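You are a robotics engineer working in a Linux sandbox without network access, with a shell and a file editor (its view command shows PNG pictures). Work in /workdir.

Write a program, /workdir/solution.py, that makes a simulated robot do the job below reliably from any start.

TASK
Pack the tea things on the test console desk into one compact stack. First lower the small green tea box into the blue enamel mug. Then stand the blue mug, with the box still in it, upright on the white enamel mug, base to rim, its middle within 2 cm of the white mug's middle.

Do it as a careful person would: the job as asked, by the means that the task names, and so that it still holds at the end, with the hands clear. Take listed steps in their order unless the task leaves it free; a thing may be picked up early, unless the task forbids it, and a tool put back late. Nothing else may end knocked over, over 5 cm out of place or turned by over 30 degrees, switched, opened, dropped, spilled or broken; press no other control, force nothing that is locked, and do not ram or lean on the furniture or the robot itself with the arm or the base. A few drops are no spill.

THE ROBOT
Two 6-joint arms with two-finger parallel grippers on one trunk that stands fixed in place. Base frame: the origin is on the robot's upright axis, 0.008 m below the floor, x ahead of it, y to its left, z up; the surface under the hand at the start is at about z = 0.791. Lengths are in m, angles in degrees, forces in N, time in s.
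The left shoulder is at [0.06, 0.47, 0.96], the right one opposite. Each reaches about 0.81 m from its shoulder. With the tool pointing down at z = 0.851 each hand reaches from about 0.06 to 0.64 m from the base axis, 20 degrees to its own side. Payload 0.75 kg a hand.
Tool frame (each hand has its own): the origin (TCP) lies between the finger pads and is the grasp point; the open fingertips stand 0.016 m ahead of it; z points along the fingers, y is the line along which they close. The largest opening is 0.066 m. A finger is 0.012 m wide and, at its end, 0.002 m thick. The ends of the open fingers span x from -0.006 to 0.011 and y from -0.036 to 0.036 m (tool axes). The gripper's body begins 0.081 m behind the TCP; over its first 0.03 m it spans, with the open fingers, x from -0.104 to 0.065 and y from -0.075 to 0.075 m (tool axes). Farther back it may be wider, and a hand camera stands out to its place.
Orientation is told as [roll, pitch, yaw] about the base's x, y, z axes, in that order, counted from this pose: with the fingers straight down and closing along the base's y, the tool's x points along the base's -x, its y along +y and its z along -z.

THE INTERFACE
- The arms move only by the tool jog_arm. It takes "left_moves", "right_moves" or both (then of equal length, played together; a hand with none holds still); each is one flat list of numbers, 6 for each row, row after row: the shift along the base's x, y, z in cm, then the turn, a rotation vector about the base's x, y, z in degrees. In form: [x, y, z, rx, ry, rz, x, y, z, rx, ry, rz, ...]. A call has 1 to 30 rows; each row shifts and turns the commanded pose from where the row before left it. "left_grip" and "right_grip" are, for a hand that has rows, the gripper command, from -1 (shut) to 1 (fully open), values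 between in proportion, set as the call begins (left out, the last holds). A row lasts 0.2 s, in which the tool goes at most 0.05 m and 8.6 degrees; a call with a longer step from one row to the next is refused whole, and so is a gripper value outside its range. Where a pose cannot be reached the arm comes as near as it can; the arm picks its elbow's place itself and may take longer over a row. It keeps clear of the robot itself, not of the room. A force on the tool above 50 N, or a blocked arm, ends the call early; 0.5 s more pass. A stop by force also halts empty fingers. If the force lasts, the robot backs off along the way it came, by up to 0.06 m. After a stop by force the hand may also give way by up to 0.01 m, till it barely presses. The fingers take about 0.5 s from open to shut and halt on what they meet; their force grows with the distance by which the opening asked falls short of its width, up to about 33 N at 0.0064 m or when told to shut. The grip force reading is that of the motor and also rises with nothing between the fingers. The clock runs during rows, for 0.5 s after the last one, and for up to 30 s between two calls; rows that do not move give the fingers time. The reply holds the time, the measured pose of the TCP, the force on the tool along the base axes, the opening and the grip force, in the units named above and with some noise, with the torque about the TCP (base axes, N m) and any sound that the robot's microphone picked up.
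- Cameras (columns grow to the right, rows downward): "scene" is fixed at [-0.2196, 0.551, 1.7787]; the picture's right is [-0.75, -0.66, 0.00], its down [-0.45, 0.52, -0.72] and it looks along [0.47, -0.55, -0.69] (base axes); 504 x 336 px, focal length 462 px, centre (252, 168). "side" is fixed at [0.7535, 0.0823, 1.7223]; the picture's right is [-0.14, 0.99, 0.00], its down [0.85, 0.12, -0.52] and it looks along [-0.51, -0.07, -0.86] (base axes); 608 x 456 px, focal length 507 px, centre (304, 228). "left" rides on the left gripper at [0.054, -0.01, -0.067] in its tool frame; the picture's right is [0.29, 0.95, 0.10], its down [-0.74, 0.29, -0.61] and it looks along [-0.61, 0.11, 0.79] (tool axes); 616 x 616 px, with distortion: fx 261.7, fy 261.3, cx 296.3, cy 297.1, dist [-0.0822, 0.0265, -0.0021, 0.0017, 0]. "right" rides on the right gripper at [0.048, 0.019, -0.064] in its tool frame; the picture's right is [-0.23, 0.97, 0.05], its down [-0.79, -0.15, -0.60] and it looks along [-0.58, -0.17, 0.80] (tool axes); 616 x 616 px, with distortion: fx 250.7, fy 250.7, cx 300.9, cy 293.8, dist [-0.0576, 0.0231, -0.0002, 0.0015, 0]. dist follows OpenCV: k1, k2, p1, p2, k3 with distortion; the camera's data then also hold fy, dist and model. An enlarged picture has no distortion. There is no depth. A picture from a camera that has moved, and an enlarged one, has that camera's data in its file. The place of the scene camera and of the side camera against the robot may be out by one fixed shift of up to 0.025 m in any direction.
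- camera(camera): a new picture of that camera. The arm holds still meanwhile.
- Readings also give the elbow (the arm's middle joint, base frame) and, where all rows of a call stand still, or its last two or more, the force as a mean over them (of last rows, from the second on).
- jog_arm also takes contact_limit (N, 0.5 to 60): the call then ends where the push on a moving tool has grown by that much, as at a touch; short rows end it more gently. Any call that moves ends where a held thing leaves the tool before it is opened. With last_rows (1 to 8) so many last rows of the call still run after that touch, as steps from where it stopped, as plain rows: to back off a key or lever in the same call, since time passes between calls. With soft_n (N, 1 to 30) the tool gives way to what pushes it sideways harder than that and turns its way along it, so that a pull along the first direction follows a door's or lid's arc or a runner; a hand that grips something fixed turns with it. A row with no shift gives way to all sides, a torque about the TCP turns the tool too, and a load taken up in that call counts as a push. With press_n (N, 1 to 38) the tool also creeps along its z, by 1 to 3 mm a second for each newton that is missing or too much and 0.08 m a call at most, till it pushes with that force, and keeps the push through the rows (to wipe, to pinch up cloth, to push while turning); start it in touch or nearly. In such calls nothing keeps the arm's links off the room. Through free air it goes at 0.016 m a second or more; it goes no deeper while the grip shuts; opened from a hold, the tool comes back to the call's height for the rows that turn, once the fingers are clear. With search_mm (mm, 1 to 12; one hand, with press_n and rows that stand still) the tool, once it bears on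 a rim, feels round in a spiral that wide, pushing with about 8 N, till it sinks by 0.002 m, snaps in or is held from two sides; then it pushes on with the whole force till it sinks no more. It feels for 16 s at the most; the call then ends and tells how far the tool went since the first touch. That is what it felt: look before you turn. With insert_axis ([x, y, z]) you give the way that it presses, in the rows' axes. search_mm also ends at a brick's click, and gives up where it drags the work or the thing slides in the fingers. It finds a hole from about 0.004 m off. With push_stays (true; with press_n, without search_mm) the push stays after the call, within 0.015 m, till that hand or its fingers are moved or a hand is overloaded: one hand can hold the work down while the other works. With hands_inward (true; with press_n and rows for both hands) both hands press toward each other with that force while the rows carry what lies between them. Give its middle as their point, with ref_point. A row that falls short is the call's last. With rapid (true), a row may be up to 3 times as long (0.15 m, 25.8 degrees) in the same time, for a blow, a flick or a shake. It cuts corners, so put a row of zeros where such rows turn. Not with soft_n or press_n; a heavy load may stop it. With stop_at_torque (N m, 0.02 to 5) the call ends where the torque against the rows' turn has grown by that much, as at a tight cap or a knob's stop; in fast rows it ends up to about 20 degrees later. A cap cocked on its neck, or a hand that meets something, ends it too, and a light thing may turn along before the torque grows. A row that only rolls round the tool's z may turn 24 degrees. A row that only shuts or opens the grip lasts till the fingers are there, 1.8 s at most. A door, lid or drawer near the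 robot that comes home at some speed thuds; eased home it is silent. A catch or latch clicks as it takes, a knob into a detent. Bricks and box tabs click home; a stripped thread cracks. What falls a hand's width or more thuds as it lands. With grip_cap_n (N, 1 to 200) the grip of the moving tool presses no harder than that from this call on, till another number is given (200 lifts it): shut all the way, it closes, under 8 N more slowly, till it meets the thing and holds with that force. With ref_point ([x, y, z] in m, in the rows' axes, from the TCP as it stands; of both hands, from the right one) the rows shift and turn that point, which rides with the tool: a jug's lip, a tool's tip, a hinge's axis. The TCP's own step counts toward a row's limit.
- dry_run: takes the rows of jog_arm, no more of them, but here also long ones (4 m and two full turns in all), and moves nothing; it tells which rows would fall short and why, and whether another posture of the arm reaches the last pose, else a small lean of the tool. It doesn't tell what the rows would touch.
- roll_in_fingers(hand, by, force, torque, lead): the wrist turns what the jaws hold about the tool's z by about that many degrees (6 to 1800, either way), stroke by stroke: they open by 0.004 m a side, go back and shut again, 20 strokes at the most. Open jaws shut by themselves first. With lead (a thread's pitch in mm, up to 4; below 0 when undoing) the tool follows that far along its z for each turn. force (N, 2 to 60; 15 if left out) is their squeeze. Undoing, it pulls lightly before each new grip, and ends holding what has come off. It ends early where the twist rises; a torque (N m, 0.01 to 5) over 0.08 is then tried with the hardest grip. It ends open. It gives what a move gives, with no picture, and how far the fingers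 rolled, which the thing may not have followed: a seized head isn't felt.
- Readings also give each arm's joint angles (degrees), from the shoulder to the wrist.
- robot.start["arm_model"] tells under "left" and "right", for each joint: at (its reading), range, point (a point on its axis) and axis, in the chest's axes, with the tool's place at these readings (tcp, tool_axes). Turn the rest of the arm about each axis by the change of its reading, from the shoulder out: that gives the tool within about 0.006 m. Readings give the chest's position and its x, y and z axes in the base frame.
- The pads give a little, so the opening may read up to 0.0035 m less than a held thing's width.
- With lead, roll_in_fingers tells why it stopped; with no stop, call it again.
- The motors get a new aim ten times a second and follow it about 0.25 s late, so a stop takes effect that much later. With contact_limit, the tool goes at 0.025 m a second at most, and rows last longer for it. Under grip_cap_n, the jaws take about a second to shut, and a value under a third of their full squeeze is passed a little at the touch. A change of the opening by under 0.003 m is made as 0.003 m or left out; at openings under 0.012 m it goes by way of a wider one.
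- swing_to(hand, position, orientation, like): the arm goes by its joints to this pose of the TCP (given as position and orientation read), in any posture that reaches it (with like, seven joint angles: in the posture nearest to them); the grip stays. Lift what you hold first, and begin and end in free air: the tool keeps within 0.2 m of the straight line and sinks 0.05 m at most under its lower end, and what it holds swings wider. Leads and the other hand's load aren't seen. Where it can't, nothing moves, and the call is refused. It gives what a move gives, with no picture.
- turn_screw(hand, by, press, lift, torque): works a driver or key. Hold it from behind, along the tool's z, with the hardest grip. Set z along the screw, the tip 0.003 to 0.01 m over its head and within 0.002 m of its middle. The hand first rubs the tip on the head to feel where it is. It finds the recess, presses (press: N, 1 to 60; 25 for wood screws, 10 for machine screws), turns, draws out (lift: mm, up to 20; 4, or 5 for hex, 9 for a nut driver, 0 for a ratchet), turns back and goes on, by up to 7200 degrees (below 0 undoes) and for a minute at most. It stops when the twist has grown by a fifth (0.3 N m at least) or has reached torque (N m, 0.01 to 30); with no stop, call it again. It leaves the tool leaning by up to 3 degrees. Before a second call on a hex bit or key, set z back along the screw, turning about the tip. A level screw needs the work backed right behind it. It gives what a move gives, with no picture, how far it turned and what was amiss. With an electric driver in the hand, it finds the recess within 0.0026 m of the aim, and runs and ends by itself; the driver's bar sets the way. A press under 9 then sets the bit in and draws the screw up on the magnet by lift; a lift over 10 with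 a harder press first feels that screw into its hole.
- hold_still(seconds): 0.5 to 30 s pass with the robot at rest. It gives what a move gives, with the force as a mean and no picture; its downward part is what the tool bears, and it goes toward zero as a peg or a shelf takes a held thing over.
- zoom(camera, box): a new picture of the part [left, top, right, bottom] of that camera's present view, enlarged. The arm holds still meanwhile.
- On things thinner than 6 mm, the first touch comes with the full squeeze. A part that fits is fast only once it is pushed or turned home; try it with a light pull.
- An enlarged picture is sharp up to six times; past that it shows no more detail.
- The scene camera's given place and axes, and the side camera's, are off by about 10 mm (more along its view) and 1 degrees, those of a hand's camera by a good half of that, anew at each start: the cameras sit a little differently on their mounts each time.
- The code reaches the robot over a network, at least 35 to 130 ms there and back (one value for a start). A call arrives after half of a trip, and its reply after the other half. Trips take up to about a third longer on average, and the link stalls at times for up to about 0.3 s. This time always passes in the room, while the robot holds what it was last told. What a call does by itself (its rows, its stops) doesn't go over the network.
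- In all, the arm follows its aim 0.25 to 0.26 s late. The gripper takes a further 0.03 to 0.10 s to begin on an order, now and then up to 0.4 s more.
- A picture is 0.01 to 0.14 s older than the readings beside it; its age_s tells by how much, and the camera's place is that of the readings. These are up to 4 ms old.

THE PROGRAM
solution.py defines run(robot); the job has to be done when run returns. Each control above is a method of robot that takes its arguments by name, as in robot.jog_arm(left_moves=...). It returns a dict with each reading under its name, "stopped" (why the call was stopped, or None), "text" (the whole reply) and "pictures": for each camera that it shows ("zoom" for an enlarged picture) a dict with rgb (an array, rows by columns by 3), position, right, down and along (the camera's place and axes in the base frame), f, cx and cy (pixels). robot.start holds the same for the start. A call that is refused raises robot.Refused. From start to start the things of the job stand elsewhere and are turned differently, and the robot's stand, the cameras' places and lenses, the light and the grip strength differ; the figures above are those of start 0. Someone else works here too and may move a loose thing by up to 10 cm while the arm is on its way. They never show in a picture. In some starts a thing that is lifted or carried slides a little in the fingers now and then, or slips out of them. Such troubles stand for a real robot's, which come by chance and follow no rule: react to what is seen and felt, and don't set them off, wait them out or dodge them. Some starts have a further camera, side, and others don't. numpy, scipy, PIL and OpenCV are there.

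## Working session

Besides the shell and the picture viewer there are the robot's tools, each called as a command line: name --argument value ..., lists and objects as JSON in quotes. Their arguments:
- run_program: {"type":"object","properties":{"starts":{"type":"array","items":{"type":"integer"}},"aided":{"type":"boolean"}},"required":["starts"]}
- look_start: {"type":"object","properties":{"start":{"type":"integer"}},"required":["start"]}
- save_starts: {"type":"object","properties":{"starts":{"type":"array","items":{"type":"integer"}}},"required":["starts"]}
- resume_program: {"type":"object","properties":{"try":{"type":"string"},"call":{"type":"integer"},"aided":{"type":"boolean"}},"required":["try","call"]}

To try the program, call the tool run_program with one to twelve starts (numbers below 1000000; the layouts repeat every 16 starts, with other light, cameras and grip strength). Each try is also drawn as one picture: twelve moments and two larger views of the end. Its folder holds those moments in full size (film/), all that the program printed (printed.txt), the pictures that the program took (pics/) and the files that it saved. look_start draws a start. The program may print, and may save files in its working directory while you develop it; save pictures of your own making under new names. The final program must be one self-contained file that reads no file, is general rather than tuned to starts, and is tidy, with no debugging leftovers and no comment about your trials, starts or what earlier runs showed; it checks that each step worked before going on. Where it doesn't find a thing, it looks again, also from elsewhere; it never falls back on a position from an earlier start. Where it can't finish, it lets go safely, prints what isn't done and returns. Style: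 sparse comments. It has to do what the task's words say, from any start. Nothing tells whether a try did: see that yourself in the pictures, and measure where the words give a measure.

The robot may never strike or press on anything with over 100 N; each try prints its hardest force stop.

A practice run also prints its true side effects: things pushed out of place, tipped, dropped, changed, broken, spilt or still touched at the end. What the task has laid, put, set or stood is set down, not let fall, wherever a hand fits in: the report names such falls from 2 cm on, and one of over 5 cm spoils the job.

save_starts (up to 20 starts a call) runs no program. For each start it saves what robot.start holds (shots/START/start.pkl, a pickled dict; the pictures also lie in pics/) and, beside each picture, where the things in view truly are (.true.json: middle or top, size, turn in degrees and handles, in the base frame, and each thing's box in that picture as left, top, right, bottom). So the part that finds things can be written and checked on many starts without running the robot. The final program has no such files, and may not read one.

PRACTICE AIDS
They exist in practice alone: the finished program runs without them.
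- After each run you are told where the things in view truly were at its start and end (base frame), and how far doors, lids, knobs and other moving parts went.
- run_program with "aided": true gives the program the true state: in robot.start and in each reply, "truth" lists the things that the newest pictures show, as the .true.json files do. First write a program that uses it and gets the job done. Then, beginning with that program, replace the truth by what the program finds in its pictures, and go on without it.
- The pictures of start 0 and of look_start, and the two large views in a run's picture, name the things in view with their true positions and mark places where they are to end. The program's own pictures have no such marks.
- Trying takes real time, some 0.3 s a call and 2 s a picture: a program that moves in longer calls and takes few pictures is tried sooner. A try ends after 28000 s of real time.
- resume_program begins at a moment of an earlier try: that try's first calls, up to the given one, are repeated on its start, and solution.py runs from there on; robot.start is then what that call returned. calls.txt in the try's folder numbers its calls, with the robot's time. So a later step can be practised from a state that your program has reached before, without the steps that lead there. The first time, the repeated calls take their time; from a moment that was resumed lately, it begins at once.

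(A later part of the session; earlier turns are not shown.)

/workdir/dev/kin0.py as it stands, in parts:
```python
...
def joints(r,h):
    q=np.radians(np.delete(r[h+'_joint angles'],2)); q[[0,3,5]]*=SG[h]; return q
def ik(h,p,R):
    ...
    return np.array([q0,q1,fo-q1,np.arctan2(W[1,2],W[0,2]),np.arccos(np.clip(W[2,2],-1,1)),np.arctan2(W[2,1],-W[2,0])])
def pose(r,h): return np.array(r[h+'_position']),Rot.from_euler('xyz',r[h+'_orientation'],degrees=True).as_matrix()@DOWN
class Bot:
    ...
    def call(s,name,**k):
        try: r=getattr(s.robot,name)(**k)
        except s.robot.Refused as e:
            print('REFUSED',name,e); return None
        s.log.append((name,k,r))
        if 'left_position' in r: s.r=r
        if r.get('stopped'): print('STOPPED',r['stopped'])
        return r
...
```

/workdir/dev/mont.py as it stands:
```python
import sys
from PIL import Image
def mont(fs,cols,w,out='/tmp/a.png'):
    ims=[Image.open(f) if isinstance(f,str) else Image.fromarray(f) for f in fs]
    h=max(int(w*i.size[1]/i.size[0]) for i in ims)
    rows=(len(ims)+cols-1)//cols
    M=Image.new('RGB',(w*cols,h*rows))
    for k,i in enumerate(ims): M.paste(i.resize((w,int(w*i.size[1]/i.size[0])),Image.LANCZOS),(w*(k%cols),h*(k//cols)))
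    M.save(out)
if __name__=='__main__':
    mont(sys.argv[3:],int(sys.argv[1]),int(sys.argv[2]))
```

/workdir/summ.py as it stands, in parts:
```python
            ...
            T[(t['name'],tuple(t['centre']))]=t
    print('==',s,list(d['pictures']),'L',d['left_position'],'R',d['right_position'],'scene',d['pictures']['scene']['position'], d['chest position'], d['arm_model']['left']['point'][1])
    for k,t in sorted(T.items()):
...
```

View /tmp/a.png

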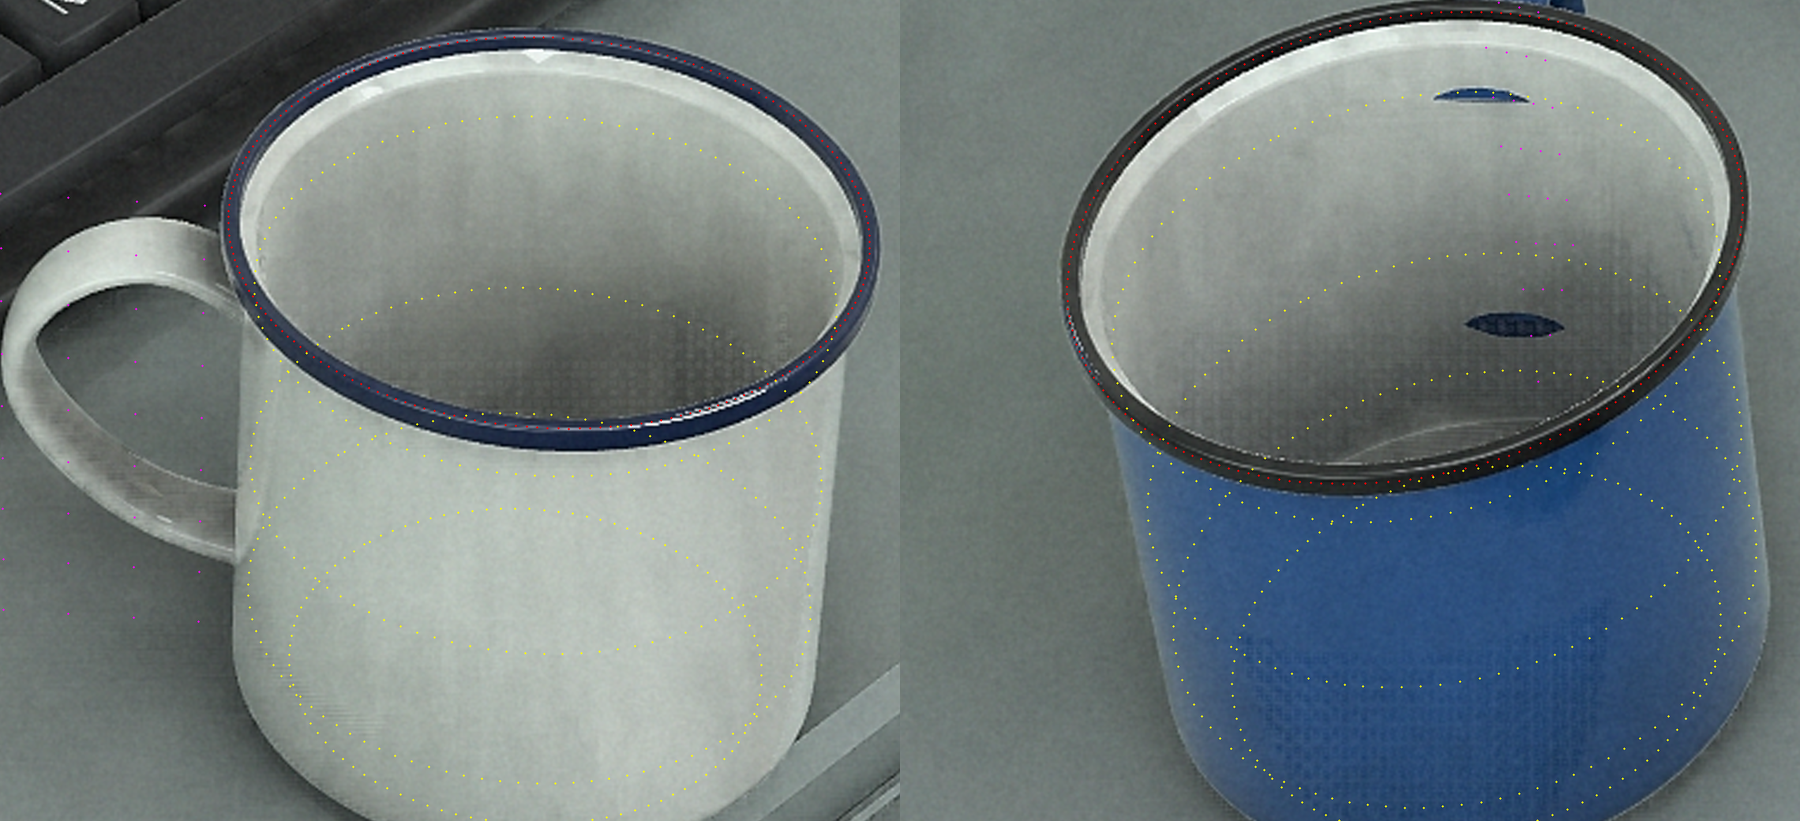

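```bash
cd /workdir; cat > dev/fing.py <<'E'
import pickle,numpy as np,cv2,sys
sys.path.insert(0,'dev')
from mont import mont
ims=[]
for f in ('026_left','027_right'):
    im=cv2.imread(f'runs/002_start4/pics/{f}.png')[...,::-1]
    im=(255*(im/255.)**.55).astype(np.uint8)
    K=2; im=cv2.resize(im,None,fx=K,fy=K,interpolation=cv2.INTER_CUBIC)
    for x in range(0,616,50):
        cv2.putText(im,str(x),(x*K,420),0,.5,(255,0,0))
        for y in range(200,616,50): cv2.drawMarker(im,(x*K,y*K),(255,0,0),0,8)
    ims.append(np.ascontiguousarray(im[400:]))
mont(ims,1,1232)
E
python3 dev/fing.py
```

```text
(no output)
```

View /tmp/a.png

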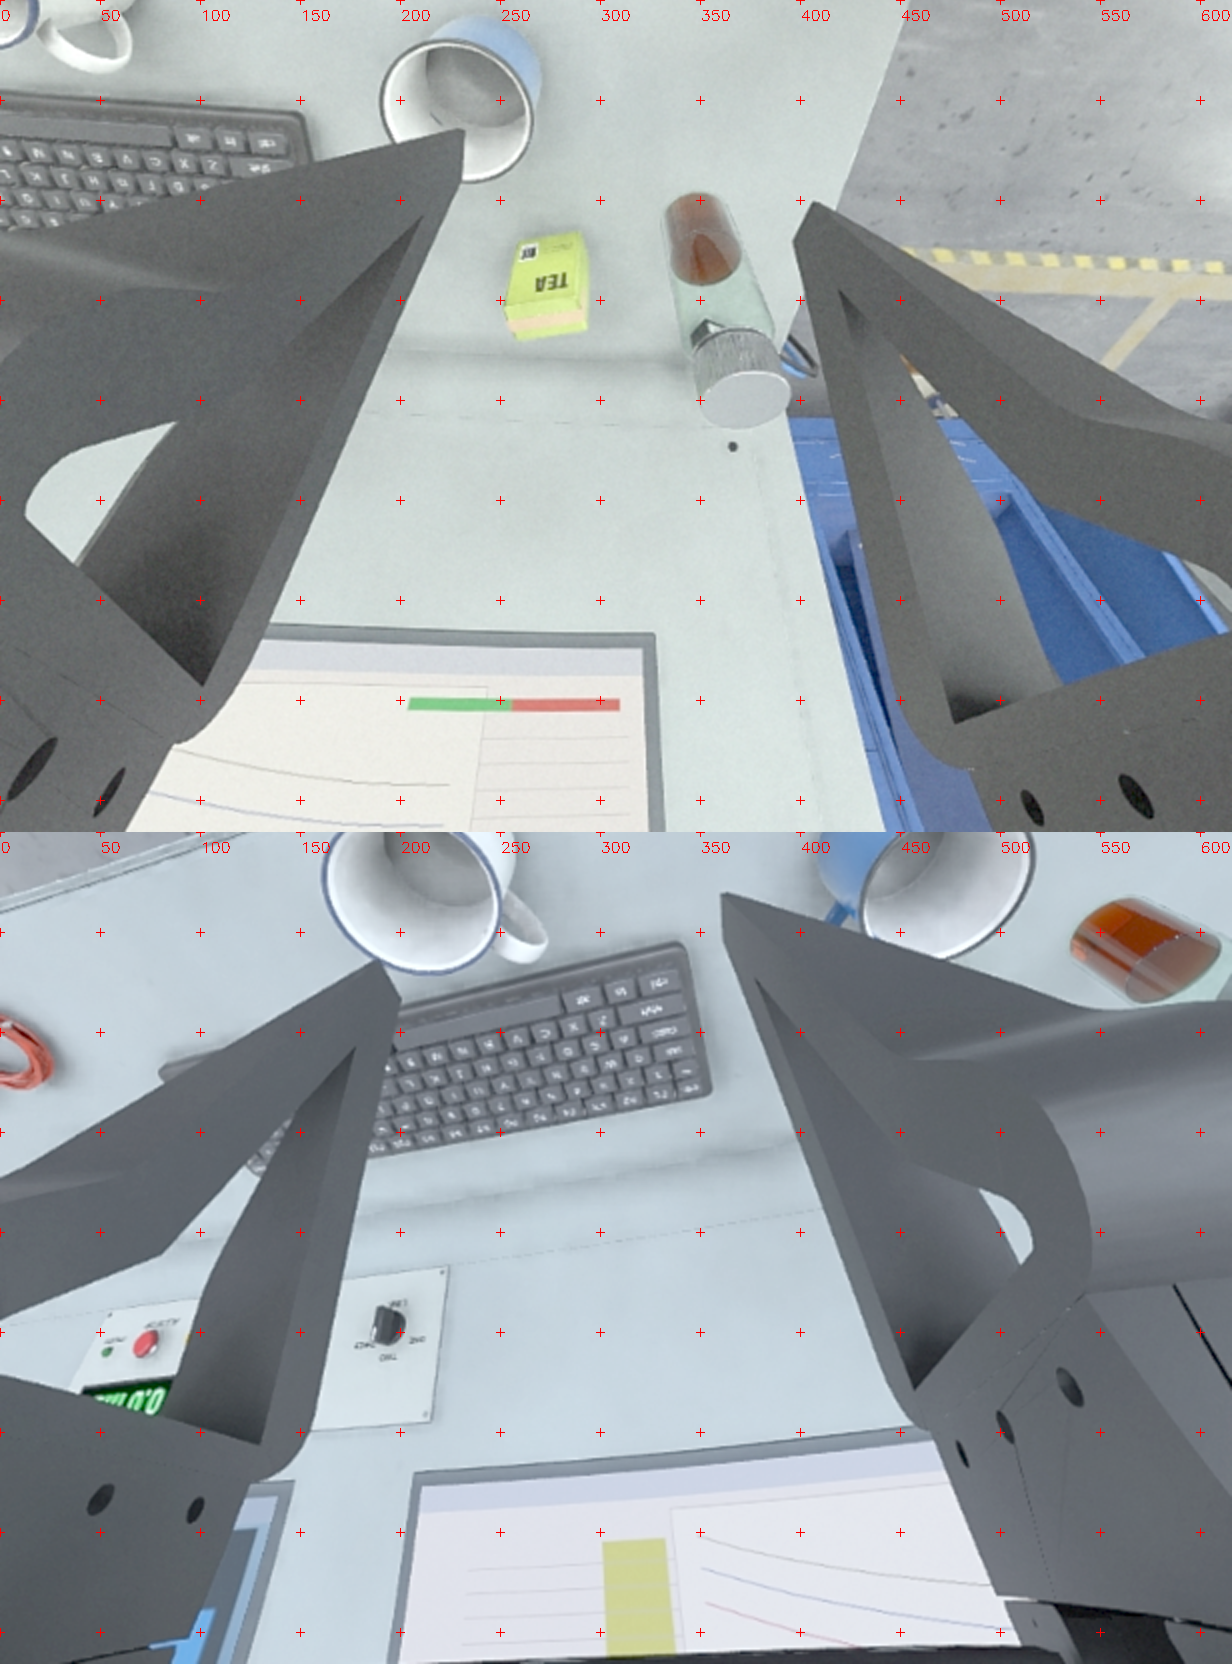

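```bash
cd /workdir; cat > dev/fing2.py <<'E'
import pickle,numpy as np,cv2,sys
sys.path.insert(0,'dev')
from kin0 import *
np.set_printoptions(precision=1,suppress=True,linewidth=200)
d=pickle.load(open('shots/4/start.pkl','rb'))
pts={('left',-1):[(231.5,264.5),(231,291),(101.5,543),(210.5,307),(120,542),(110,345)],('left',1):[(406.5,300.5),(396.5,321),(477.5,562),(419.5,343.5),(456,557),(540,410)],
('right',-1):[(190.5,264),(201,284),(130.5,506),(178,306.5),(156,490),(55,372)],('right',1):[(361,230),(361,254),(457,479),(377.5,272.5),(447,475),(450,314),(505,325),(530,349),(545,399),(542,431)]}
for (h,sg),P in pts.items():
    p=d['pictures'][h]; t,R=pose(d,h)
    K=np.array([[p['f'],0,p['cx']],[0,p['fy'],p['cy']],[0,0,1]])
    def bp(P,y):
        n=cv2.undistortPoints(np.array(P,float)[:,None],K,p['dist'])[:,0]
        r=(n[:,:1]*p['right']+n[:,1:]*p['down']+p['along'])@R; o=(p['position']-t)@R
        return (o+r*((y-o[1])/r[:,1])[:,None])[:,[0,2]]*1000
    print(h,sg,*bp(P,sg*.033))
for y in (.045,.05,.055,.06): print(y,bp([(542.5,286.5)],y))
E
python3 dev/fing2.py
```

```text
left -1 [-3.2 26.4] [-16.5  28.7] [ -9.6 -54. ] [-5.   0.7] [-17.4 -52.5] [ 18.3 -40.8]
left 1 [ 1.2 17.3] [-8.3 16.8] [-14.3 -53.4] [-2.7 -2.2] [-20.4 -51.6] [ 15.8 -39.1]
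right -1 [ 5.4 14.8] [-4.  14.3] [-11.2 -56.4] [ 1.4 -4.8] [-17.9 -52.1] [ 20.3 -42.4]
right 1 [ 0.3 24.9] [-13.6  29.4] [ -2.5 -58.1] [-1.3 -1.9] [ -7.5 -56.3] [ 22.6 -44.8] [ 29.9 -53.5] [ 30.4 -56.7] [ 28.1 -59.8] [ 25.3 -61.1]
0.045 [[ 24.4 -44.3]]
0.05 [[ 19.7 -39.8]]
0.055 [[ 15.  -35.3]]
0.06 [[ 10.3 -30.8]]
```

```bash
mkdir -p /workdir/src; cd /workdir; cat > src/a_geometry.py <<'E'
"""Lower the tea box into the blue mug, then stand the blue mug on the white mug.

Outline models of the things are fitted to every camera that sees them. A Kalman filter joins
these fits and learns on the way how far the cameras and the arms are from their readings.
"""
import itertools

import cv2
import numpy as np
from scipy.ndimage import gaussian_filter1d, maximum_filter1d
from scipy.optimize import minimize
from scipy.spatial import ConvexHull
from scipy.spatial.transform import Rotation

DEG = np.pi / 180
HANDS = ("left", "right")
SIDE = {"left": 1, "right": -1}
OTHER = {"left": "right", "right": "left"}
UP = np.array([0.0, 0.0, 1.0])
TOOL_DOWN = np.diag([-1.0, 1.0, -1.0])
FULL_OPENING = 0.066

# Proportions of the things at size 1; the size itself is measured.
MUG_HEIGHT = 0.0842
RIM_RADIUS, RIM_LEVEL, RIM_WIDTH = 0.0438, 0.0828, 0.003
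WALL_OUTER, WALL_INNER, MUG_FLOOR = 0.0422, 0.0396, 0.006
HANDLE_OFFSET = 0.0172
BOX_HALF = np.array([0.0289, 0.0184, 0.0447])
FLASK_RADIUS, FLASK_HEIGHT = 0.033, 0.215
DESK_HEIGHT = 0.78


# ---------------------------------------------------------------- geometry

def turn(vector):
    return cv2.Rodrigues(np.asarray(vector, float))[0]


def about(axis, angle):
    """Rotation matrices about a coordinate axis; the angle may be an array."""
    angle = np.asarray(angle, float)
    i, j = (axis + 1) % 3, (axis + 2) % 3
    R = np.zeros(angle.shape + (3, 3))
    R[..., axis, axis] = 1
    R[..., i, i] = R[..., j, j] = np.cos(angle)
    R[..., j, i] = np.sin(angle)
    R[..., i, j] = -R[..., j, i]
    return R


def frame(position=(0, 0, 0), R=np.eye(3)):
    position = np.asarray(position, float)
    T = np.zeros(np.broadcast_shapes(position.shape[:-1], R.shape[:-2]) + (4, 4))
    T[..., :3, :3], T[..., :3, 3], T[..., 3, 3] = R, position, 1
    return T


def inverse(T):
    return np.linalg.inv(T)


def apply(T, points):
    return points @ np.swapaxes(T[..., :3, :3], -1, -2) + T[..., None, :3, 3]


def point(T, local):
    return T[..., :3, :3] @ np.asarray(local, float) + T[..., :3, 3]


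def shifted(T, by):
    return frame(T[..., :3, 3] + by, T[..., :3, :3])


def nudge(T, by):
    return frame(T[:3, 3] + by[:3], turn(by[3:]) @ T[:3, :3])


def gap(A, B):
    """The nudge that takes pose B to pose A."""
    return np.r_[A[:3, 3] - B[:3, 3], Rotation.from_matrix(A[:3, :3] @ B[:3, :3].T).as_rotvec()]


def norm(v):
    return np.linalg.norm(v, axis=-1)


def unit(v):
    return v / np.maximum(norm(v), 1e-12)[..., None]


def wrap(angle):
    return (angle + np.pi) % (2 * np.pi) - np.pi


def yaw_of(T):
    return np.arctan2(T[..., 1, 0], T[..., 0, 0])


def tilt_of(T):
    return np.arccos(np.clip(T[2, 2], -1, 1))


def ring(radius, z, count):
    a = np.arange(count) * 2 * np.pi / count
    return np.stack([radius * np.cos(a), radius * np.sin(a), np.full(count, z)], 1)


def corners(low, high):
    return np.array(list(itertools.product(*zip(low, high))), float)


def spread(across, up, tilt, yaw):
    return np.array([across, across, up, tilt * DEG, tilt * DEG, yaw * DEG])


class Solid:
    """A convex body, for clearances and for what hides what."""

    def __init__(self, vertices):
        self.vertices = np.asarray(vertices, float)
        self.planes = np.unique(ConvexHull(self.vertices).equations.round(6), axis=0)

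    def distance(self, points):
        return (points @ self.planes[:, :3].T + self.planes[:, 3]).max(-1)

    def blocks(self, eye, points, margin):
        start = self.planes[:, :3] @ eye + self.planes[:, 3] - margin
        slope = (points - eye) @ self.planes[:, :3].T
        cross = -start / np.where(np.abs(slope) < 1e-12, 1e-12, slope)
        return np.where(slope < 0, cross, 0).max(-1).clip(0) < np.where(slope >= 0, cross, 1).min(-1).clip(None, 1)


def block(low, high):
    return Solid(corners(low, high))


def post(radius, height):
    return Solid(np.r_[ring(radius, 0, 12), ring(radius, height, 12)])


# ---------------------------------------------------------------- the robot's body

FINGER_TIP = np.array([[0.005, 0, 0.016], [-0.005, 0, 0.016], [0.005, 0.002, 0.016], [-0.005, 0.002, 0.016]])
FINGER_KNEE = np.array([[0.019, 0, -0.041], [-0.0141, 0, -0.041], [0.019, 0.017, -0.041], [-0.0141, 0.017, -0.041]])
FINGER_ROOT = corners((-0.019, 0, -0.081), (0.028, 0.026, -0.046))
FINGERS = {side: [Solid(np.r_[FINGER_TIP, FINGER_KNEE] * (1, side, 1)), Solid(np.r_[FINGER_KNEE, FINGER_ROOT] * (1, side, 1))]
           for side in (-1, 1)}
PALM = [block((-0.034, -0.075, -0.111), (0.034, 0.075, -0.081)),
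        block((-0.118, -0.03, -0.15), (-0.034, 0.03, -0.081)),
        block((-0.034, -0.034, -0.225), (0.034, 0.034, -0.111))]
HAND_CAMERA = block((0.036, -0.032, -0.085), (0.069, 0.032, -0.055))
LINK = block((-0.032, -0.036, -0.02), (0.032, 0.036, 0.3))
STAND = block((-0.2, -0.62, 0.79), (0.2, 0.62, 0.835))


def hand_solids(tool, opening):
    fingers = [(tool @ frame((0, side * opening / 2, 0)), solid) for side in (-1, 1) for solid in FINGERS[side]]
    return fingers + [(tool, solid) for solid in PALM]


class Arm:
    """Kinematics of one arm, from the model in the start reading."""

    def __init__(self, hand, start):
        model = start["arm_model"][hand]
        points = np.array(model["point"])
        self.hand = hand
        self.signs = np.where([1, 0, 0, 1, 0, 1], np.sign(model["axis"][0][2]), 1)
        self.limits = np.sort(np.delete(model["range"], 2, 0) * DEG * self.signs[:, None], 1)
        self.shoulder = points[1] + start["chest position"]
        upper = points[3] - points[1]
        self.upper, self.fore = norm(upper), norm(points[5] - points[3])
        self.tool = norm(model["tcp"] - points[5])
        self.crank = np.arctan2(np.cross(model["axis"][1], UP) @ upper, upper[2]) - model["at"][1] * DEG

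    def joints(self, reading):
        return np.delete(reading[self.hand + "_joint angles"], 2) * DEG * self.signs

    def links(self, q):
        """Frames of the upper arm, the forearm and the tool."""
        base = about(2, q[..., 0])
        upper = frame(self.shoulder, base @ about(1, q[..., 1] + self.crank))
        fore = frame(point(upper, self.upper * UP), base @ about(1, q[..., 1] + q[..., 2]))
        R = fore[..., :3, :3] @ about(2, q[..., 3]) @ about(1, q[..., 4]) @ about(2, q[..., 5])
        return upper, fore, frame(point(fore, self.fore * UP) + self.tool * R[..., 2], R)

    def forward(self, q):
        return self.links(q)[2]

    def solve(self, T):
        """Elbow-up joint angles for tool poses, and the reach that is left over."""
        wrist = point(T, -self.tool * UP) - self.shoulder
        a, b, d = self.upper, self.fore, norm(wrist)
        heading = np.arctan2(wrist[..., 1], wrist[..., 0])
        lean = np.arctan2(norm(wrist[..., :2]), wrist[..., 2]) - np.arccos(np.clip((a * a + d * d - b * b) / (2 * a * d), -1, 1))
        fore = lean + np.arccos(np.clip((d * d - a * a - b * b) / (2 * a * b), -1, 1))
        W = np.swapaxes(about(2, heading) @ about(1, fore), -1, -2) @ T[..., :3, :3]
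        q = np.stack([heading, lean - self.crank, fore - lean + self.crank, np.arctan2(W[..., 1, 2], W[..., 0, 2]),
                      np.arccos(np.clip(W[..., 2, 2], -1, 1)), np.arctan2(W[..., 2, 1], -W[..., 2, 0])], -1)
        return q, a + b - d


def read_pose(reading, hand):
    R = Rotation.from_euler("xyz", reading[hand + "_orientation"], degrees=True).as_matrix()
    return frame(reading[hand + "_position"], R @ TOOL_DOWN)


E
cat > src/b_vision.py <<'E'
# ---------------------------------------------------------------- pictures

class View:
    """One picture with its lens and the colour channels that the outlines are sought in."""

    def __init__(self, camera, picture):
        self.camera = camera
        axes = np.stack([picture["right"], picture["down"], picture["along"]], 1)
        self.given = frame(picture["position"], Rotation.from_matrix(axes).as_matrix())
        self.focal = np.array([picture["f"], picture.get("fy", picture["f"])])
        self.centre = np.array([picture["cx"], picture["cy"]]) - 0.5
        self.dist = picture.get("dist")
        self.height, self.width = picture["rgb"].shape[:2]
        rgb = cv2.GaussianBlur(np.asarray(picture["rgb"], np.float32), (0, 0), 0.6)
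        few = rgb[::4, ::4].reshape(-1, 3)
        plain = few[(np.ptp(few, axis=1) < 0.25 * few.max(1)) & (few.mean(1) > 80)]
        rgb /= np.percentile(plain, 60, axis=0).astype(np.float32) if len(plain) > 50 else 128
        r, g, b = np.moveaxis(rgb, 2, 0).copy()
        grey = (r + g + b) / 3
        level = grey + 0.12

        def ramp(value, low, high):
            return np.clip((value - low) / (high - low), 0, 1)

        self.channels = {
            "r": r, "b": b, "grey": grey,
            "dark": ramp(-grey, -0.9, -0.1),
            "carton": ramp(((r + g) / 2 - b) / level, 0.12, 0.42),
            "green": ramp((g - b) / level, 0.22, 0.36) * ramp((g - r) / level, -0.08, -0.02),
            "blue": ramp((b - r) / level, 0.14, 0.5),
            "tea": ramp((r - np.maximum(g, b)) / level, 0.08, 0.22),
        }

    def pixels(self, points):
        """Pixels of points given in the camera's axes; those behind it land far outside."""
        depth = points[..., 2]
        x, y = (np.where(depth > 0.005, points[..., i] / np.maximum(depth, 0.005), 9).clip(-9, 9) for i in (0, 1))
        if self.dist is not None:
            k1, k2, p1, p2, k3 = self.dist
            r2 = np.minimum(x * x + y * y, 5)
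            bend = 1 + r2 * (k1 + r2 * (k2 + r2 * k3))
            x, y = (x * bend + 2 * p1 * x * y + p2 * (r2 + 2 * x * x),
                    y * bend + 2 * p2 * x * y + p1 * (r2 + 2 * y * y))
        return np.stack([x, y], -1) * self.focal + self.centre

    def shows(self, pixels):
        return ((pixels >= 2) & (pixels <= (self.width - 3, self.height - 3))).all(-1)

    def sample(self, channel, pixels):
        flat = pixels.reshape(-1, 2).astype(np.float32)
        padded = np.pad(flat, ((0, 1024 - len(flat) % 1024), (0, 0))).reshape(-1, 1024, 2)
        values = cv2.remap(self.channels[channel], padded, None, cv2.INTER_LINEAR, borderMode=cv2.BORDER_REPLICATE)
        return values.ravel()[:len(flat)].reshape(pixels.shape[:-1])


def along_edges(starts, ends, step):
    counts = np.maximum(norm(ends - starts) // step, 1).astype(int)
    share = np.concatenate([(np.arange(n) + 0.5) / n for n in counts])[:, None]
    starts, ends = np.repeat(starts, counts, 0), np.repeat(ends, counts, 0)
    return starts + share * (ends - starts), unit(ends - starts)


def silhouette(vertices, eye):
    """Edges round a convex body, running clockwise in the picture of an eye."""
    ahead = unit(vertices.mean(0) - eye)
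    right = unit(np.cross((0.3, 0.5, 0.81), ahead))
    rays = vertices - eye
    flat = np.stack([rays @ right, rays @ np.cross(ahead, right)], 1) / np.maximum(rays @ ahead, 1e-3)[:, None]
    hull = vertices[cv2.convexHull((1000 * flat).astype(np.float32), returnPoints=False)[:, 0]]
    return hull, np.roll(hull, -1, 0)


BOX_VERTICES = np.concatenate([corners(-half, half) for half in BOX_HALF - 0.003 * (1 - np.eye(3))])
MUG_VERTICES = np.concatenate([ring(radius, z, 48) for radius, z in (
    (WALL_OUTER - 0.007, 0), (WALL_OUTER - 0.002, 0.003), (WALL_OUTER, 0.009), (WALL_OUTER, MUG_HEIGHT))])


def outline(name, eye, size):
    """Pieces (points, tangents, channel, is a dark line) of a thing's outline as an eye sees it.

    For the fingers, the size is their opening.
    """
    if name == "fingers":
        starts = np.array([FINGER_KNEE[1], FINGER_TIP[1], FINGER_TIP[2]]) + (0, size / 2, 0)
        ends = np.array([FINGER_TIP[1], FINGER_TIP[0], FINGER_KNEE[2]]) + (0, size / 2, 0)
        return [(*along_edges(np.r_[starts, ends * (1, -1, 1)], np.r_[ends, starts * (1, -1, 1)], 0.002), "dark", False)]
    if name == "box":
        return [(*along_edges(*silhouette(BOX_VERTICES * size, eye), 0.003), "carton", False)]
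    rim = ring(RIM_RADIUS * size, RIM_LEVEL * size, 90)
    pieces = [(rim, unit(np.cross(UP, rim)), {"blue": "b", "white": "r"}.get(name, "grey"), True)]
    if name == "blue":
        points, tangents = along_edges(*silhouette(MUG_VERTICES * size, eye), 0.005)
        crossing = points + (eye - points) * ((rim[0, 2] - points[:, 2]) / (eye[2] - points[:, 2]))[:, None]
        clear = (norm(crossing[:, :2]) > (RIM_RADIUS + 0.005) * size) & (points[:, 2] < rim[0, 2] - 0.01)
        pieces.append((points[clear], tangents[clear], "blue", False))
    return pieces


class Edges:
    """Edge strength along the normals of an outline, and how the outline moves with the pose."""

    def __init__(self, view, name, pose, size, hidden, reach):
        parts = []
        for local, tangents, channel, is_line in outline(name, inverse(pose)[:3, 3], size):
            points = apply(pose, local)
            pixels = view.pixels(points)
            seen = view.shows(pixels) & ~hidden(local)
            points, pixels, tangents = points[seen], pixels[seen], tangents[seen] @ pose[:3, :3].T
            motion = (view.pixels(points[:, None] + 1e-5 * np.eye(3)) - pixels[:, None]) / 1e-5
            along = unit(np.einsum("ni,nij->nj", tangents, motion))
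            normals = along[:, ::-1] * (1, -1)
            shift = np.einsum("nij,nj->ni", motion, normals)
            scale = norm(shift)
            step = np.maximum(0.5, 0.0003 * scale)
            line = pixels[:, None] + (np.arange(-reach, reach + 1) * step[:, None])[..., None] * normals[:, None]

            def drop(at):
                inner, outer = (line + ((at + sign * 2 * step)[:, None] * normals)[:, None] for sign in (-1, 1))
                aside = (2 * step[:, None] * along)[:, None]
                return sum(view.sample(channel, inner + k * aside) - view.sample(channel, outer + k * aside)
                           for k in (-1, 0, 1)).clip(0) / 3

            if is_line:
                half = np.maximum(1.1, RIM_WIDTH * size * scale / 2)
                strength = np.sqrt(drop(-half) * (-0 + self.rise(view, channel, line, normals, along, step, half))) / 0.06
            else:
                strength = drop(0 * step) / 0.12
            parts.append((strength, np.c_[shift, np.cross(points - pose[:3, 3], shift)] / step[:, None],
                          np.full(len(step), is_line), pixels, normals * step[:, None]))
        self.strength, self.slopes, self.is_line, self.pixels, self.normals = map(np.concatenate, zip(*parts))
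        self.reach = reach
E
echo
```

```text
(no output)
```

```bash
cd /workdir; python3 - <<'E'
s=open('src/b_vision.py').read()
s=s[:s.index('class Edges:')]
s+='''class Edges:
    """Edge strength along the normals of an outline, and how the outline moves with the pose."""

    def __init__(self, view, name, pose, size, hidden, reach):
        self.reach = reach
        parts = []
        for local, tangents, channel, is_line in outline(name, inverse(pose)[:3, 3], size):
            points = apply(pose, local)
            pixels = view.pixels(points)
            seen = view.shows(pixels) & ~hidden(points)
            points, pixels, tangents = points[seen], pixels[seen], tangents[seen] @ pose[:3, :3].T
            motion = (view.pixels(points[:, None] + 1e-5 * np.eye(3)) - pixels[:, None]) / 1e-5
            along = unit(np.einsum("ni,nij->nj", tangents, motion))
            normals = along[:, ::-1] * (1, -1)
            shift = np.einsum("nij,nj->ni", motion, normals)
            step = np.maximum(0.5, 0.0003 * norm(shift))[:, None]

            def fall(at):
                ticks = (at + np.arange(-reach - 2, reach + 3) * step)[..., None] * normals[:, None]
                profile = sum(view.sample(channel, (pixels + k * step * along)[:, None] + ticks) for k in (-2, 0, 2)) / 3
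                return profile[:, :-4] - profile[:, 4:]

            if is_line:
                half = np.maximum(1.1, RIM_WIDTH * size * norm(shift) / 2)[:, None]
                strength = np.sqrt((-fall(-half)).clip(0) * (-0 + fall(half)).clip(0))
                strength = np.sqrt(fall(-half).clip(0) * (-fall(half)).clip(0)) / 0.07
            else:
                strength = fall(0).clip(0) / 0.15
            parts.append((strength, np.c_[shift, np.cross(points - pose[:3, 3], shift)] / step,
                          np.full(len(step), is_line), pixels))
        self.strength, self.slopes, self.is_line, self.pixels = map(np.concatenate, zip(*parts))

    def search(self, root, widths, random):
        """The nudge, out of those that are likely, that lays most of the outline on edges."""
        best = np.zeros(6)
        response = self.strength ** 2 / (self.strength ** 2 + 1.5)
        rows = np.arange(len(response))
        for width in widths:
            trials = best + width * random.normal(size=(900, 6)) @ root.T
            trials[0] = best
            blur = max(1.0, 0.2 * width * np.median(norm(self.slopes @ root)))
            soft = gaussian_filter1d(maximum_filter1d(response, int(blur) * 2 + 1), blur)
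            soft[:, [0, -1]] = 0
            at = np.rint(trials @ self.slopes.T + self.reach).astype(int).clip(0, 2 * self.reach)
            best = trials[np.argsort(soft[rows, at].sum(1))[-3:]].mean(0)
        return best

    def peaks(self):
        ticks = np.arange(-self.reach, self.reach + 1)
        at = (self.strength * np.exp(-0.5 * (ticks / self.reach) ** 2))[:, 1:-1].argmax(1) + 1
        before, top, after = (self.strength[np.arange(len(at)), at + k] for k in (-1, 0, 1))
        fine = np.clip(0.5 * (after - before) / np.maximum(2 * top - before - after, 1e-6), -1, 1)
        return ticks[at] + fine, top > 1


class Sighting:
    """A thing's pose in a camera's axes, fitted near a guess, and how firmly the picture holds it."""

    def __init__(self, view, name, guess, size, covariance, hidden):
        self.view, self.name, self.size, self.pose = view, name, size, guess
        self.expected = self.matched = 0
        root = np.linalg.cholesky(covariance)
        random = np.random.default_rng(0)
        for reach, widths in ((60, (1.4, 0.7, 0.35)), (30, (0.5, 0.25, 0.12, 0.06))):
            edges = Edges(view, name, self.pose, size, hidden, reach)
            self.expected = max(self.expected, len(edges.slopes))
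            if len(edges.slopes) < 14:
                return
            self.pose = nudge(self.pose, edges.search(root, widths, random))
        prior = np.zeros((7, 7))
        prior[:6, :6], prior[6, 6] = 0.5 * inverse(root), 1.0
        for reach in (10, 7, 5, 5):
            edges = Edges(view, name, self.pose, size, hidden, reach)
            offsets, strong = edges.peaks()
            if strong.sum() < 14:
                return
            # The last column lets colour edges lie a little outside or inside the true outline.
            slopes = np.c_[edges.slopes, ~edges.is_line]
            away, step = np.r_[gap(self.pose, guess), 0], np.zeros(7)
            for tolerance in (reach, 4, 2.5, 2.5):
                weights = strong * np.clip(1 - ((offsets - slopes @ step) / tolerance) ** 2, 0, 1)
                weights *= 1.6 * np.sqrt(min(1, 14 / strong.sum()))
                step = np.linalg.lstsq(np.r_[slopes * weights[:, None], prior],
                                       np.r_[offsets * weights, -prior @ away], rcond=None)[0]
            self.pose = nudge(self.pose, step[:6])
        self.expected = len(offsets)
        self.matched = int((strong & (np.abs(offsets - slopes @ step) < 2)).sum())
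        rows = np.c_[slopes[:, 6], slopes[:, :6], slopes[:, :6] @ step[:6] - offsets] * weights[:, None]
        reduced = np.linalg.qr(np.r_[rows, np.eye(8)[:1]], mode="r")[1:7]
        self.weight, self.offset = reduced[:, 1:7], reduced[:, 7]

    @property
    def share(self):
        return self.matched / max(self.expected, 1)

    @property
    def good(self):
        return self.matched >= 18 and self.share >= 0.55 + 5 / self.matched

    def misfit(self, pose, size):
        return self.weight @ gap(frame(pose[:3, 3] * self.size / size, pose[:3, :3]), self.pose) + self.offset


def desk_grid(step):
    return np.stack(np.meshgrid(np.arange(0.1, 0.85, step), np.arange(-0.6, 0.6, step), 0.0, indexing="ij"), -1)[:, :, 0]


def summits(score, apart, count):
    score = score.copy()
    for _ in range(count):
        i, j = np.unravel_index(score.argmax(), score.shape)
        yield i, j, score[i, j]
        score[max(i - apart, 0):i + apart + 1, max(j - apart, 0):j + apart + 1] = -np.inf


def dark_rings(view, camera, level, size):
    """Places of level dark rings, as a rim of the given size would have to lie to look so."""
    step, pad = 0.002, 34
    grid = desk_grid(step) + level * UP
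    pixels = view.pixels(apply(inverse(camera), grid))
    flat = np.pad(view.sample("grey", pixels) * view.shows(pixels), pad + 3)
    rows, cols = grid.shape[:2]

    def cut(image, margin, di, dj, border):
        return image[margin + di:margin + di + rows + 2 * border, margin + dj:margin + dj + cols + 2 * border]

    directions = ring(1, 0, 32)[:, :2]
    lines = []
    for di, dj in np.rint(2.6 * directions[:16]).astype(int):
        depth = np.minimum(cut(flat, 3, di, dj, pad), cut(flat, 3, -di, -dj, pad)) - cut(flat, 3, 0, 0, pad)
        lines.append(cv2.dilate(np.clip(depth / 0.15 - 0.1, 0, 1), np.ones((3, 3))))
    lines = [line - 0.5 * cv2.blur(line, (15, 15)) for line in lines]
    radii = RIM_RADIUS * size * np.linspace(0.78, 1.28, 12)
    scores = np.array([sum(cut(lines[k % 16], pad, di, dj, 0) for k, (di, dj) in
                           enumerate(np.rint(radius / step * directions).astype(int))) / 32 for radius in radii])
    eye = camera[:3, 3]
    return [eye + (grid[i, j] - eye) * RIM_RADIUS * size / radii[scores[:, i, j].argmax()]
            for i, j, score in summits(scores.max(0), 12, 5) if score > 0.25]


'''
s=s.replace('''                strength = np.sqrt((-fall(-half)).clip(0) * (-0 + fall(half)).clip(0))\n''','')
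open('src/b_vision.py','w').write(s)
E
cat > dev/common.py <<'E'
import glob,pickle,json,sys,time,os
sys.path.insert(0,'/workdir/dev')
for _f in sorted(glob.glob('/workdir/src/*.py')): exec(compile(open(_f).read(),_f,'exec'))
from mont import mont
np.set_printoptions(precision=2,suppress=True,linewidth=220)
def truth_of(things):
    out={}
    mugs=sorted([t for t in things if 'mug' in t['name']],key=lambda t:-t['centre'][1]-10*(t['centre'][2]))
    if len(mugs)==2:
        for n,t in zip(('blue','white'),mugs):
            s=sum(t['size'])/(.1242+.09+.0842); R=about(2,t['yaw']*DEG)
            out[n]=frame(np.array(t['centre'])-R@[HANDLE_OFFSET*s,0,MUG_HEIGHT*s/2],R); out['size']=s
        out['desk']=(out['white'][2,3]*2+t['foot_top_z'][0])/3
    for t in things:
        if 'tea box' in t['name']: out['box']=frame(t['centre'],about(2,t['yaw']*DEG))
        if 'flask' in t['name']: out['flask']=np.array(t['centre'])
    return out
def shot(s):
    d=pickle.load(open(f'/workdir/shots/{s}/start.pkl','rb')); T={}
    for f in glob.glob(f'/workdir/shots/{s}/pics/*.true.json'):
        for t in json.load(open(f))['things']: T[(t['name'],tuple(t['centre']))]=t
    return d,truth_of(list(T.values())),list(T.values())
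def draw(im,view,name,pose,size,col,K=1,hidden=None):
    for pts,*_ in outline(name,inverse(pose)[:3,3],size):
        P=apply(pose,pts)
        if hidden is not None: P=P[~hidden(P)]
        for u in (view.pixels(P)+.5)*K-.5:
            if abs(u).max()<5000: cv2.circle(im,(int(round(u[0])),int(round(u[1]))),1,col,-1)
def none(p): return np.zeros(len(p),bool)
E
cat > dev/fing3.py <<'E'
from common import *
import common as C
from scipy.optimize import least_squares
data=[]
for s in range(40):
    d,_,_=shot(s)
    for h in HANDS:
        v=View(h,d['pictures'][h]); v.channels={'dark':v.channels['dark']}
        data.append([v,inverse(v.given)@read_pose(d,h),d[h+'_gripper_width'],None,d['pictures'][h]['rgb']])
sig=np.array([.005]*3+[.5*DEG]*3)
def setp(p):
    C.FINGER_TIP[:]=[[p[0],0,p[1]],[p[2],0,p[1]],[p[0],p[3],p[1]],[p[2],p[3],p[1]]]
    C.FINGER_KNEE[1]=[p[4],p[7],-.041]; C.FINGER_KNEE[2]=[p[5],p[6],-.041]
p=np.array([.005,.016,-.005,.002,-.0141,.019,.017,0])
for it in range(4):
    setp(p); obs=[]
    for D in data:
        v,g,w=D[:3]
        S=Sighting(v,'fingers',g,w,np.diag(sig**2),none); D[3]=S
        if S.share>.6:
            e=Edges(v,'fingers',S.pose,w,none,6); o,st=e.peaks()
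            (pts,tan,_,_),=outline('fingers',None,w); P=apply(S.pose,pts); ok=v.shows(v.pixels(P)); P=P[ok]; 
            al=unit(v.pixels(P+1e-5*tan[ok]@S.pose[:3,:3].T)-v.pixels(P)); px=e.pixels+al[:,::-1]*(1,-1)*(o*np.maximum(.5,.0003*v.focal[0]/P[:,2]))[:,None]
            K=np.array([[v.focal[0],0,v.centre[0]],[0,v.focal[1],v.centre[1]],[0,0,1]])
            ray=unit(np.c_[cv2.undistortPoints(px[:,None],K,v.dist)[:,0],np.ones(len(px))])
            seg=np.r_[0,np.cumsum(norm(np.diff(tan,axis=0))>1e-6)][ok]
            obs.append((g,S.pose,w,ray[st],seg[st]))
    print(it,np.mean([D[3].share for D in data]),len(obs))
    def res(x):
        setp(x[:8]); out=[]
        for k,(g,_,w,ray,seg) in enumerate(obs):
            d=x[8+6*k:14+6*k]; T=nudge(g,d)
            a=np.array([FINGER_KNEE[1],FINGER_TIP[1],FINGER_TIP[2]])+(0,w/2,0); b=np.array([FINGER_TIP[1],FINGER_TIP[0],FINGER_KNEE[2]])+(0,w/2,0)
            n=unit(np.cross(apply(T,np.r_[a,b*(1,-1,1)]),apply(T,np.r_[b,a*(1,-1,1)])))
            out+=[(ray*n[seg]).sum(1)*260/.5,gap(inverse(T),inverse(g))/sig]
        return np.concatenate(out)
    x0=np.concatenate([p]+[gap(o[1],o[0]) for o in obs])
    sp=np.zeros((len(res(x0)),len(x0)),bool); sp[:,:8]=1; r=0
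    for k,o in enumerate(obs): sp[r:r+len(o[3])+6,8+6*k:14+6*k]=1; r+=len(o[3])+6
    R=least_squares(res,x0,jac_sparsity=sp,loss='soft_l1',x_scale=.001,max_nfev=60,f_scale=2); p=R.x[:8]; print(p*1000,np.median(abs(R.fun)))
    E=np.array([gap(inverse(nudge(o[0],R.x[8+6*k:14+6*k])),inverse(o[0])) for k,o in enumerate(obs)])*([1000]*3+[1/DEG]*3); print(E.mean(0),E.std(0),abs(E).max(0))
print(sorted(round(D[3].share,2) for D in data)[:20])
ims=[]
for D in sorted(data,key=lambda D:D[3].share)[:3]:
    im=D[4].copy(); draw(im,D[0],'fingers',D[3].pose,D[2],(255,0,0)); draw(im,D[0],'fingers',D[1],D[2],(0,255,0)); ims.append(im)
mont(ims,3,450)
E
cd dev; time python3 fing3.py
```

```text
0 0.8772347809391168 80
[  7.41  16.73  -2.38   2.1  -21.95  19.6   25.71   5.15] 0.3045175074209072
[ 0.06 -0.8   0.15  0.06  0.04  0.02] [4.34 3.49 5.07 0.48 0.41 0.46] [10.4   7.58 13.39  2.03  1.14  3.18]
1 0.873616138841842 80
[  7.27  16.73  -2.46   2.16 -22.51  19.56  25.8    5.38] 0.32041785431855874
[ 0.   -0.66  0.11  0.09  0.03  0.07] [4.4  3.7  5.08 0.49 0.4  0.6 ] [10.53  8.46 13.36  2.08  1.03  3.31]
2 0.8733049232378377 80
[  7.2   16.68  -2.52   2.18 -22.74  19.43  26.     5.48] 0.32466540683816714
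[-0.02 -0.64  0.11  0.1  -0.01  0.08] [4.41 3.71 5.09 0.49 0.4  0.6 ] [10.58  8.49 13.37  2.04  1.    3.31]
3 0.8740917375381254 80
[  7.15  16.65  -2.55   2.22 -22.78  19.4   25.99   5.5 ] 0.3213024940149334
[-0.04 -0.66  0.1   0.1  -0.03  0.07] [4.4  3.71 5.12 0.48 0.4  0.6 ] [10.49  8.43 13.42  2.04  0.94  3.29]
[0.73, 0.73, 0.74, 0.75, 0.75, 0.75, 0.78, 0.78, 0.79, 0.79, 0.8, 0.8, 0.8, 0.81, 0.81, 0.81, 0.82, 0.82, 0.82, 0.83]
real	0m37.953s
user	0m41.129s
sys	0m0.483s
```

```bash
cd /workdir/dev; cat > fing4.py <<'E'
from common import *
import common as C
from scipy.optimize import least_squares
L=pickle.load(open('../runs/002_start4/log.pkl','rb'))
data=[]
for n,k,r in L:
    if 'left_position' in r: last=r
    if n=='camera' and last[k['camera']+'_gripper_width']>.01:
        h=k['camera']; v=View(h,r['pictures'][h]); data.append([v,inverse(View(h,L[0][2]['pictures'][h]).given)@read_pose(L[0][2],h),last[h+'_gripper_width'],h])
sig=np.array([.005]*3+[.5*DEG]*3)
def setp(p):
    C.FINGER_TIP[:]=[[.0072,0,.0166],[-.0025,0,.0166],[.0072,.0022,.0166],[-.0025,.0022,.0166]]
    C.FINGER_KNEE[1]=[p[0],p[3],-.041]; C.FINGER_KNEE[2]=[p[1],p[2],-.041]
p=np.array([-.0228,.0194,.026,.0055])
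for it in range(3):
    setp(p); obs=[]
    for v,g,w,h in data:
        S=Sighting(v,'fingers',g,w,np.diag(sig**2),none)
        if it in(0,2): print(h,w,round(S.share,2),gap(inverse(S.pose),inverse(g))*([1000]*3+[1/DEG]*3))
        e=Edges(v,'fingers',S.pose,w,none,6); o,st=e.peaks()
        (pts,tan,_,_),=outline('fingers',None,w); P=apply(S.pose,pts); ok=v.shows(v.pixels(P)); P=P[ok]; 
        al=unit(v.pixels(P+1e-5*tan[ok]@S.pose[:3,:3].T)-v.pixels(P)); px=e.pixels+al[:,::-1]*(1,-1)*(o*np.maximum(.5,.0003*v.focal[0]/P[:,2]))[:,None]
        K=np.array([[v.focal[0],0,v.centre[0]],[0,v.focal[1],v.centre[1]],[0,0,1]])
        ray=unit(np.c_[cv2.undistortPoints(px[:,None],K,v.dist)[:,0],np.ones(len(px))])
        seg=np.r_[0,np.cumsum(norm(np.diff(tan,axis=0))>1e-6)][ok]
        obs.append((g,HANDS.index(h),w,ray[st],seg[st]))
    def res(x):
        setp(x[:4]); out=[x[4:]/np.r_[sig,sig]]
        for (g,k,w,ray,seg) in obs:
            T=nudge(g,x[4+6*k:10+6*k])
            a=np.array([FINGER_KNEE[1],FINGER_TIP[1],FINGER_TIP[2]])+(0,w/2,0); b=np.array([FINGER_TIP[1],FINGER_TIP[0],FINGER_KNEE[2]])+(0,w/2,0)
            n=unit(np.cross(apply(T,np.r_[a,b*(1,-1,1)]),apply(T,np.r_[b,a*(1,-1,1)])))
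            out+=[(ray*n[seg]).sum(1)*260/.5]
        return np.concatenate(out)
    R=least_squares(res,np.r_[p,np.zeros(12)],loss='soft_l1',x_scale=.001); p=R.x[:4]; print(p*1000,np.median(abs(R.fun)))
E
python3 fing4.py
```

```text
left 0.066 0.92 [ 7.06 -1.55 -3.8   0.12  0.45 -0.03]
right 0.066 0.91 [ 3.61  1.31 -0.63 -0.13 -0.16 -0.21]
left 0.0499 0.95 [ 6.7  -1.49 -3.98  0.17  0.68 -0.03]
right 0.0499 0.79 [ 3.22  1.09 -0.39 -0.19  0.07 -0.26]
left 0.0329 0.9 [ 6.5  -1.31 -4.24  0.24  0.9   0.06]
right 0.0329 0.76 [ 3.03  0.46 -0.7  -0.43  0.19 -0.45]
left 0.017 0.9 [ 6.47 -1.3  -3.92  0.16  0.85  0.09]
right 0.017 0.72 [ 3.13  1.86 -2.51 -0.21  0.74  0.01]
left 0.066 0.94 [ 7.14 -1.47 -3.86  0.14  0.41  0.03]
right 0.066 0.91 [ 3.6   1.3  -0.53 -0.12 -0.16 -0.21]
[-23.33  19.21  27.57   5.93] 0.4348453282611686
[-23.35  19.25  27.36   5.93] 0.4237837081323992
left 0.066 0.94 [ 7.43 -1.95 -3.46 -0.07  0.17 -0.11]
right 0.066 0.91 [ 4.01  1.83 -0.17  0.13 -0.48 -0.1 ]
left 0.0499 0.95 [ 7.26 -1.9  -3.46 -0.06  0.26 -0.11]
right 0.0499 0.77 [ 3.73  1.61  0.21  0.09 -0.33 -0.16]
left 0.0329 0.89 [ 7.12 -1.86 -3.54 -0.06  0.41 -0.07]
right 0.0329 0.77 [ 3.76  0.88 -0.1  -0.19 -0.27 -0.43]
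left 0.017 0.91 [ 7.09 -1.58 -3.45 -0.02  0.49  0.08]
right 0.017 0.68 [ 4.14  2.11 -1.41  0.01 -0.09  0.05]
left 0.066 0.94 [ 7.44 -1.87 -3.55 -0.05  0.19 -0.07]
right 0.066 0.91 [ 3.98  1.81 -0.09  0.13 -0.46 -0.1 ]
[-23.26  19.33  27.36   5.91] 0.42919402484442815
```

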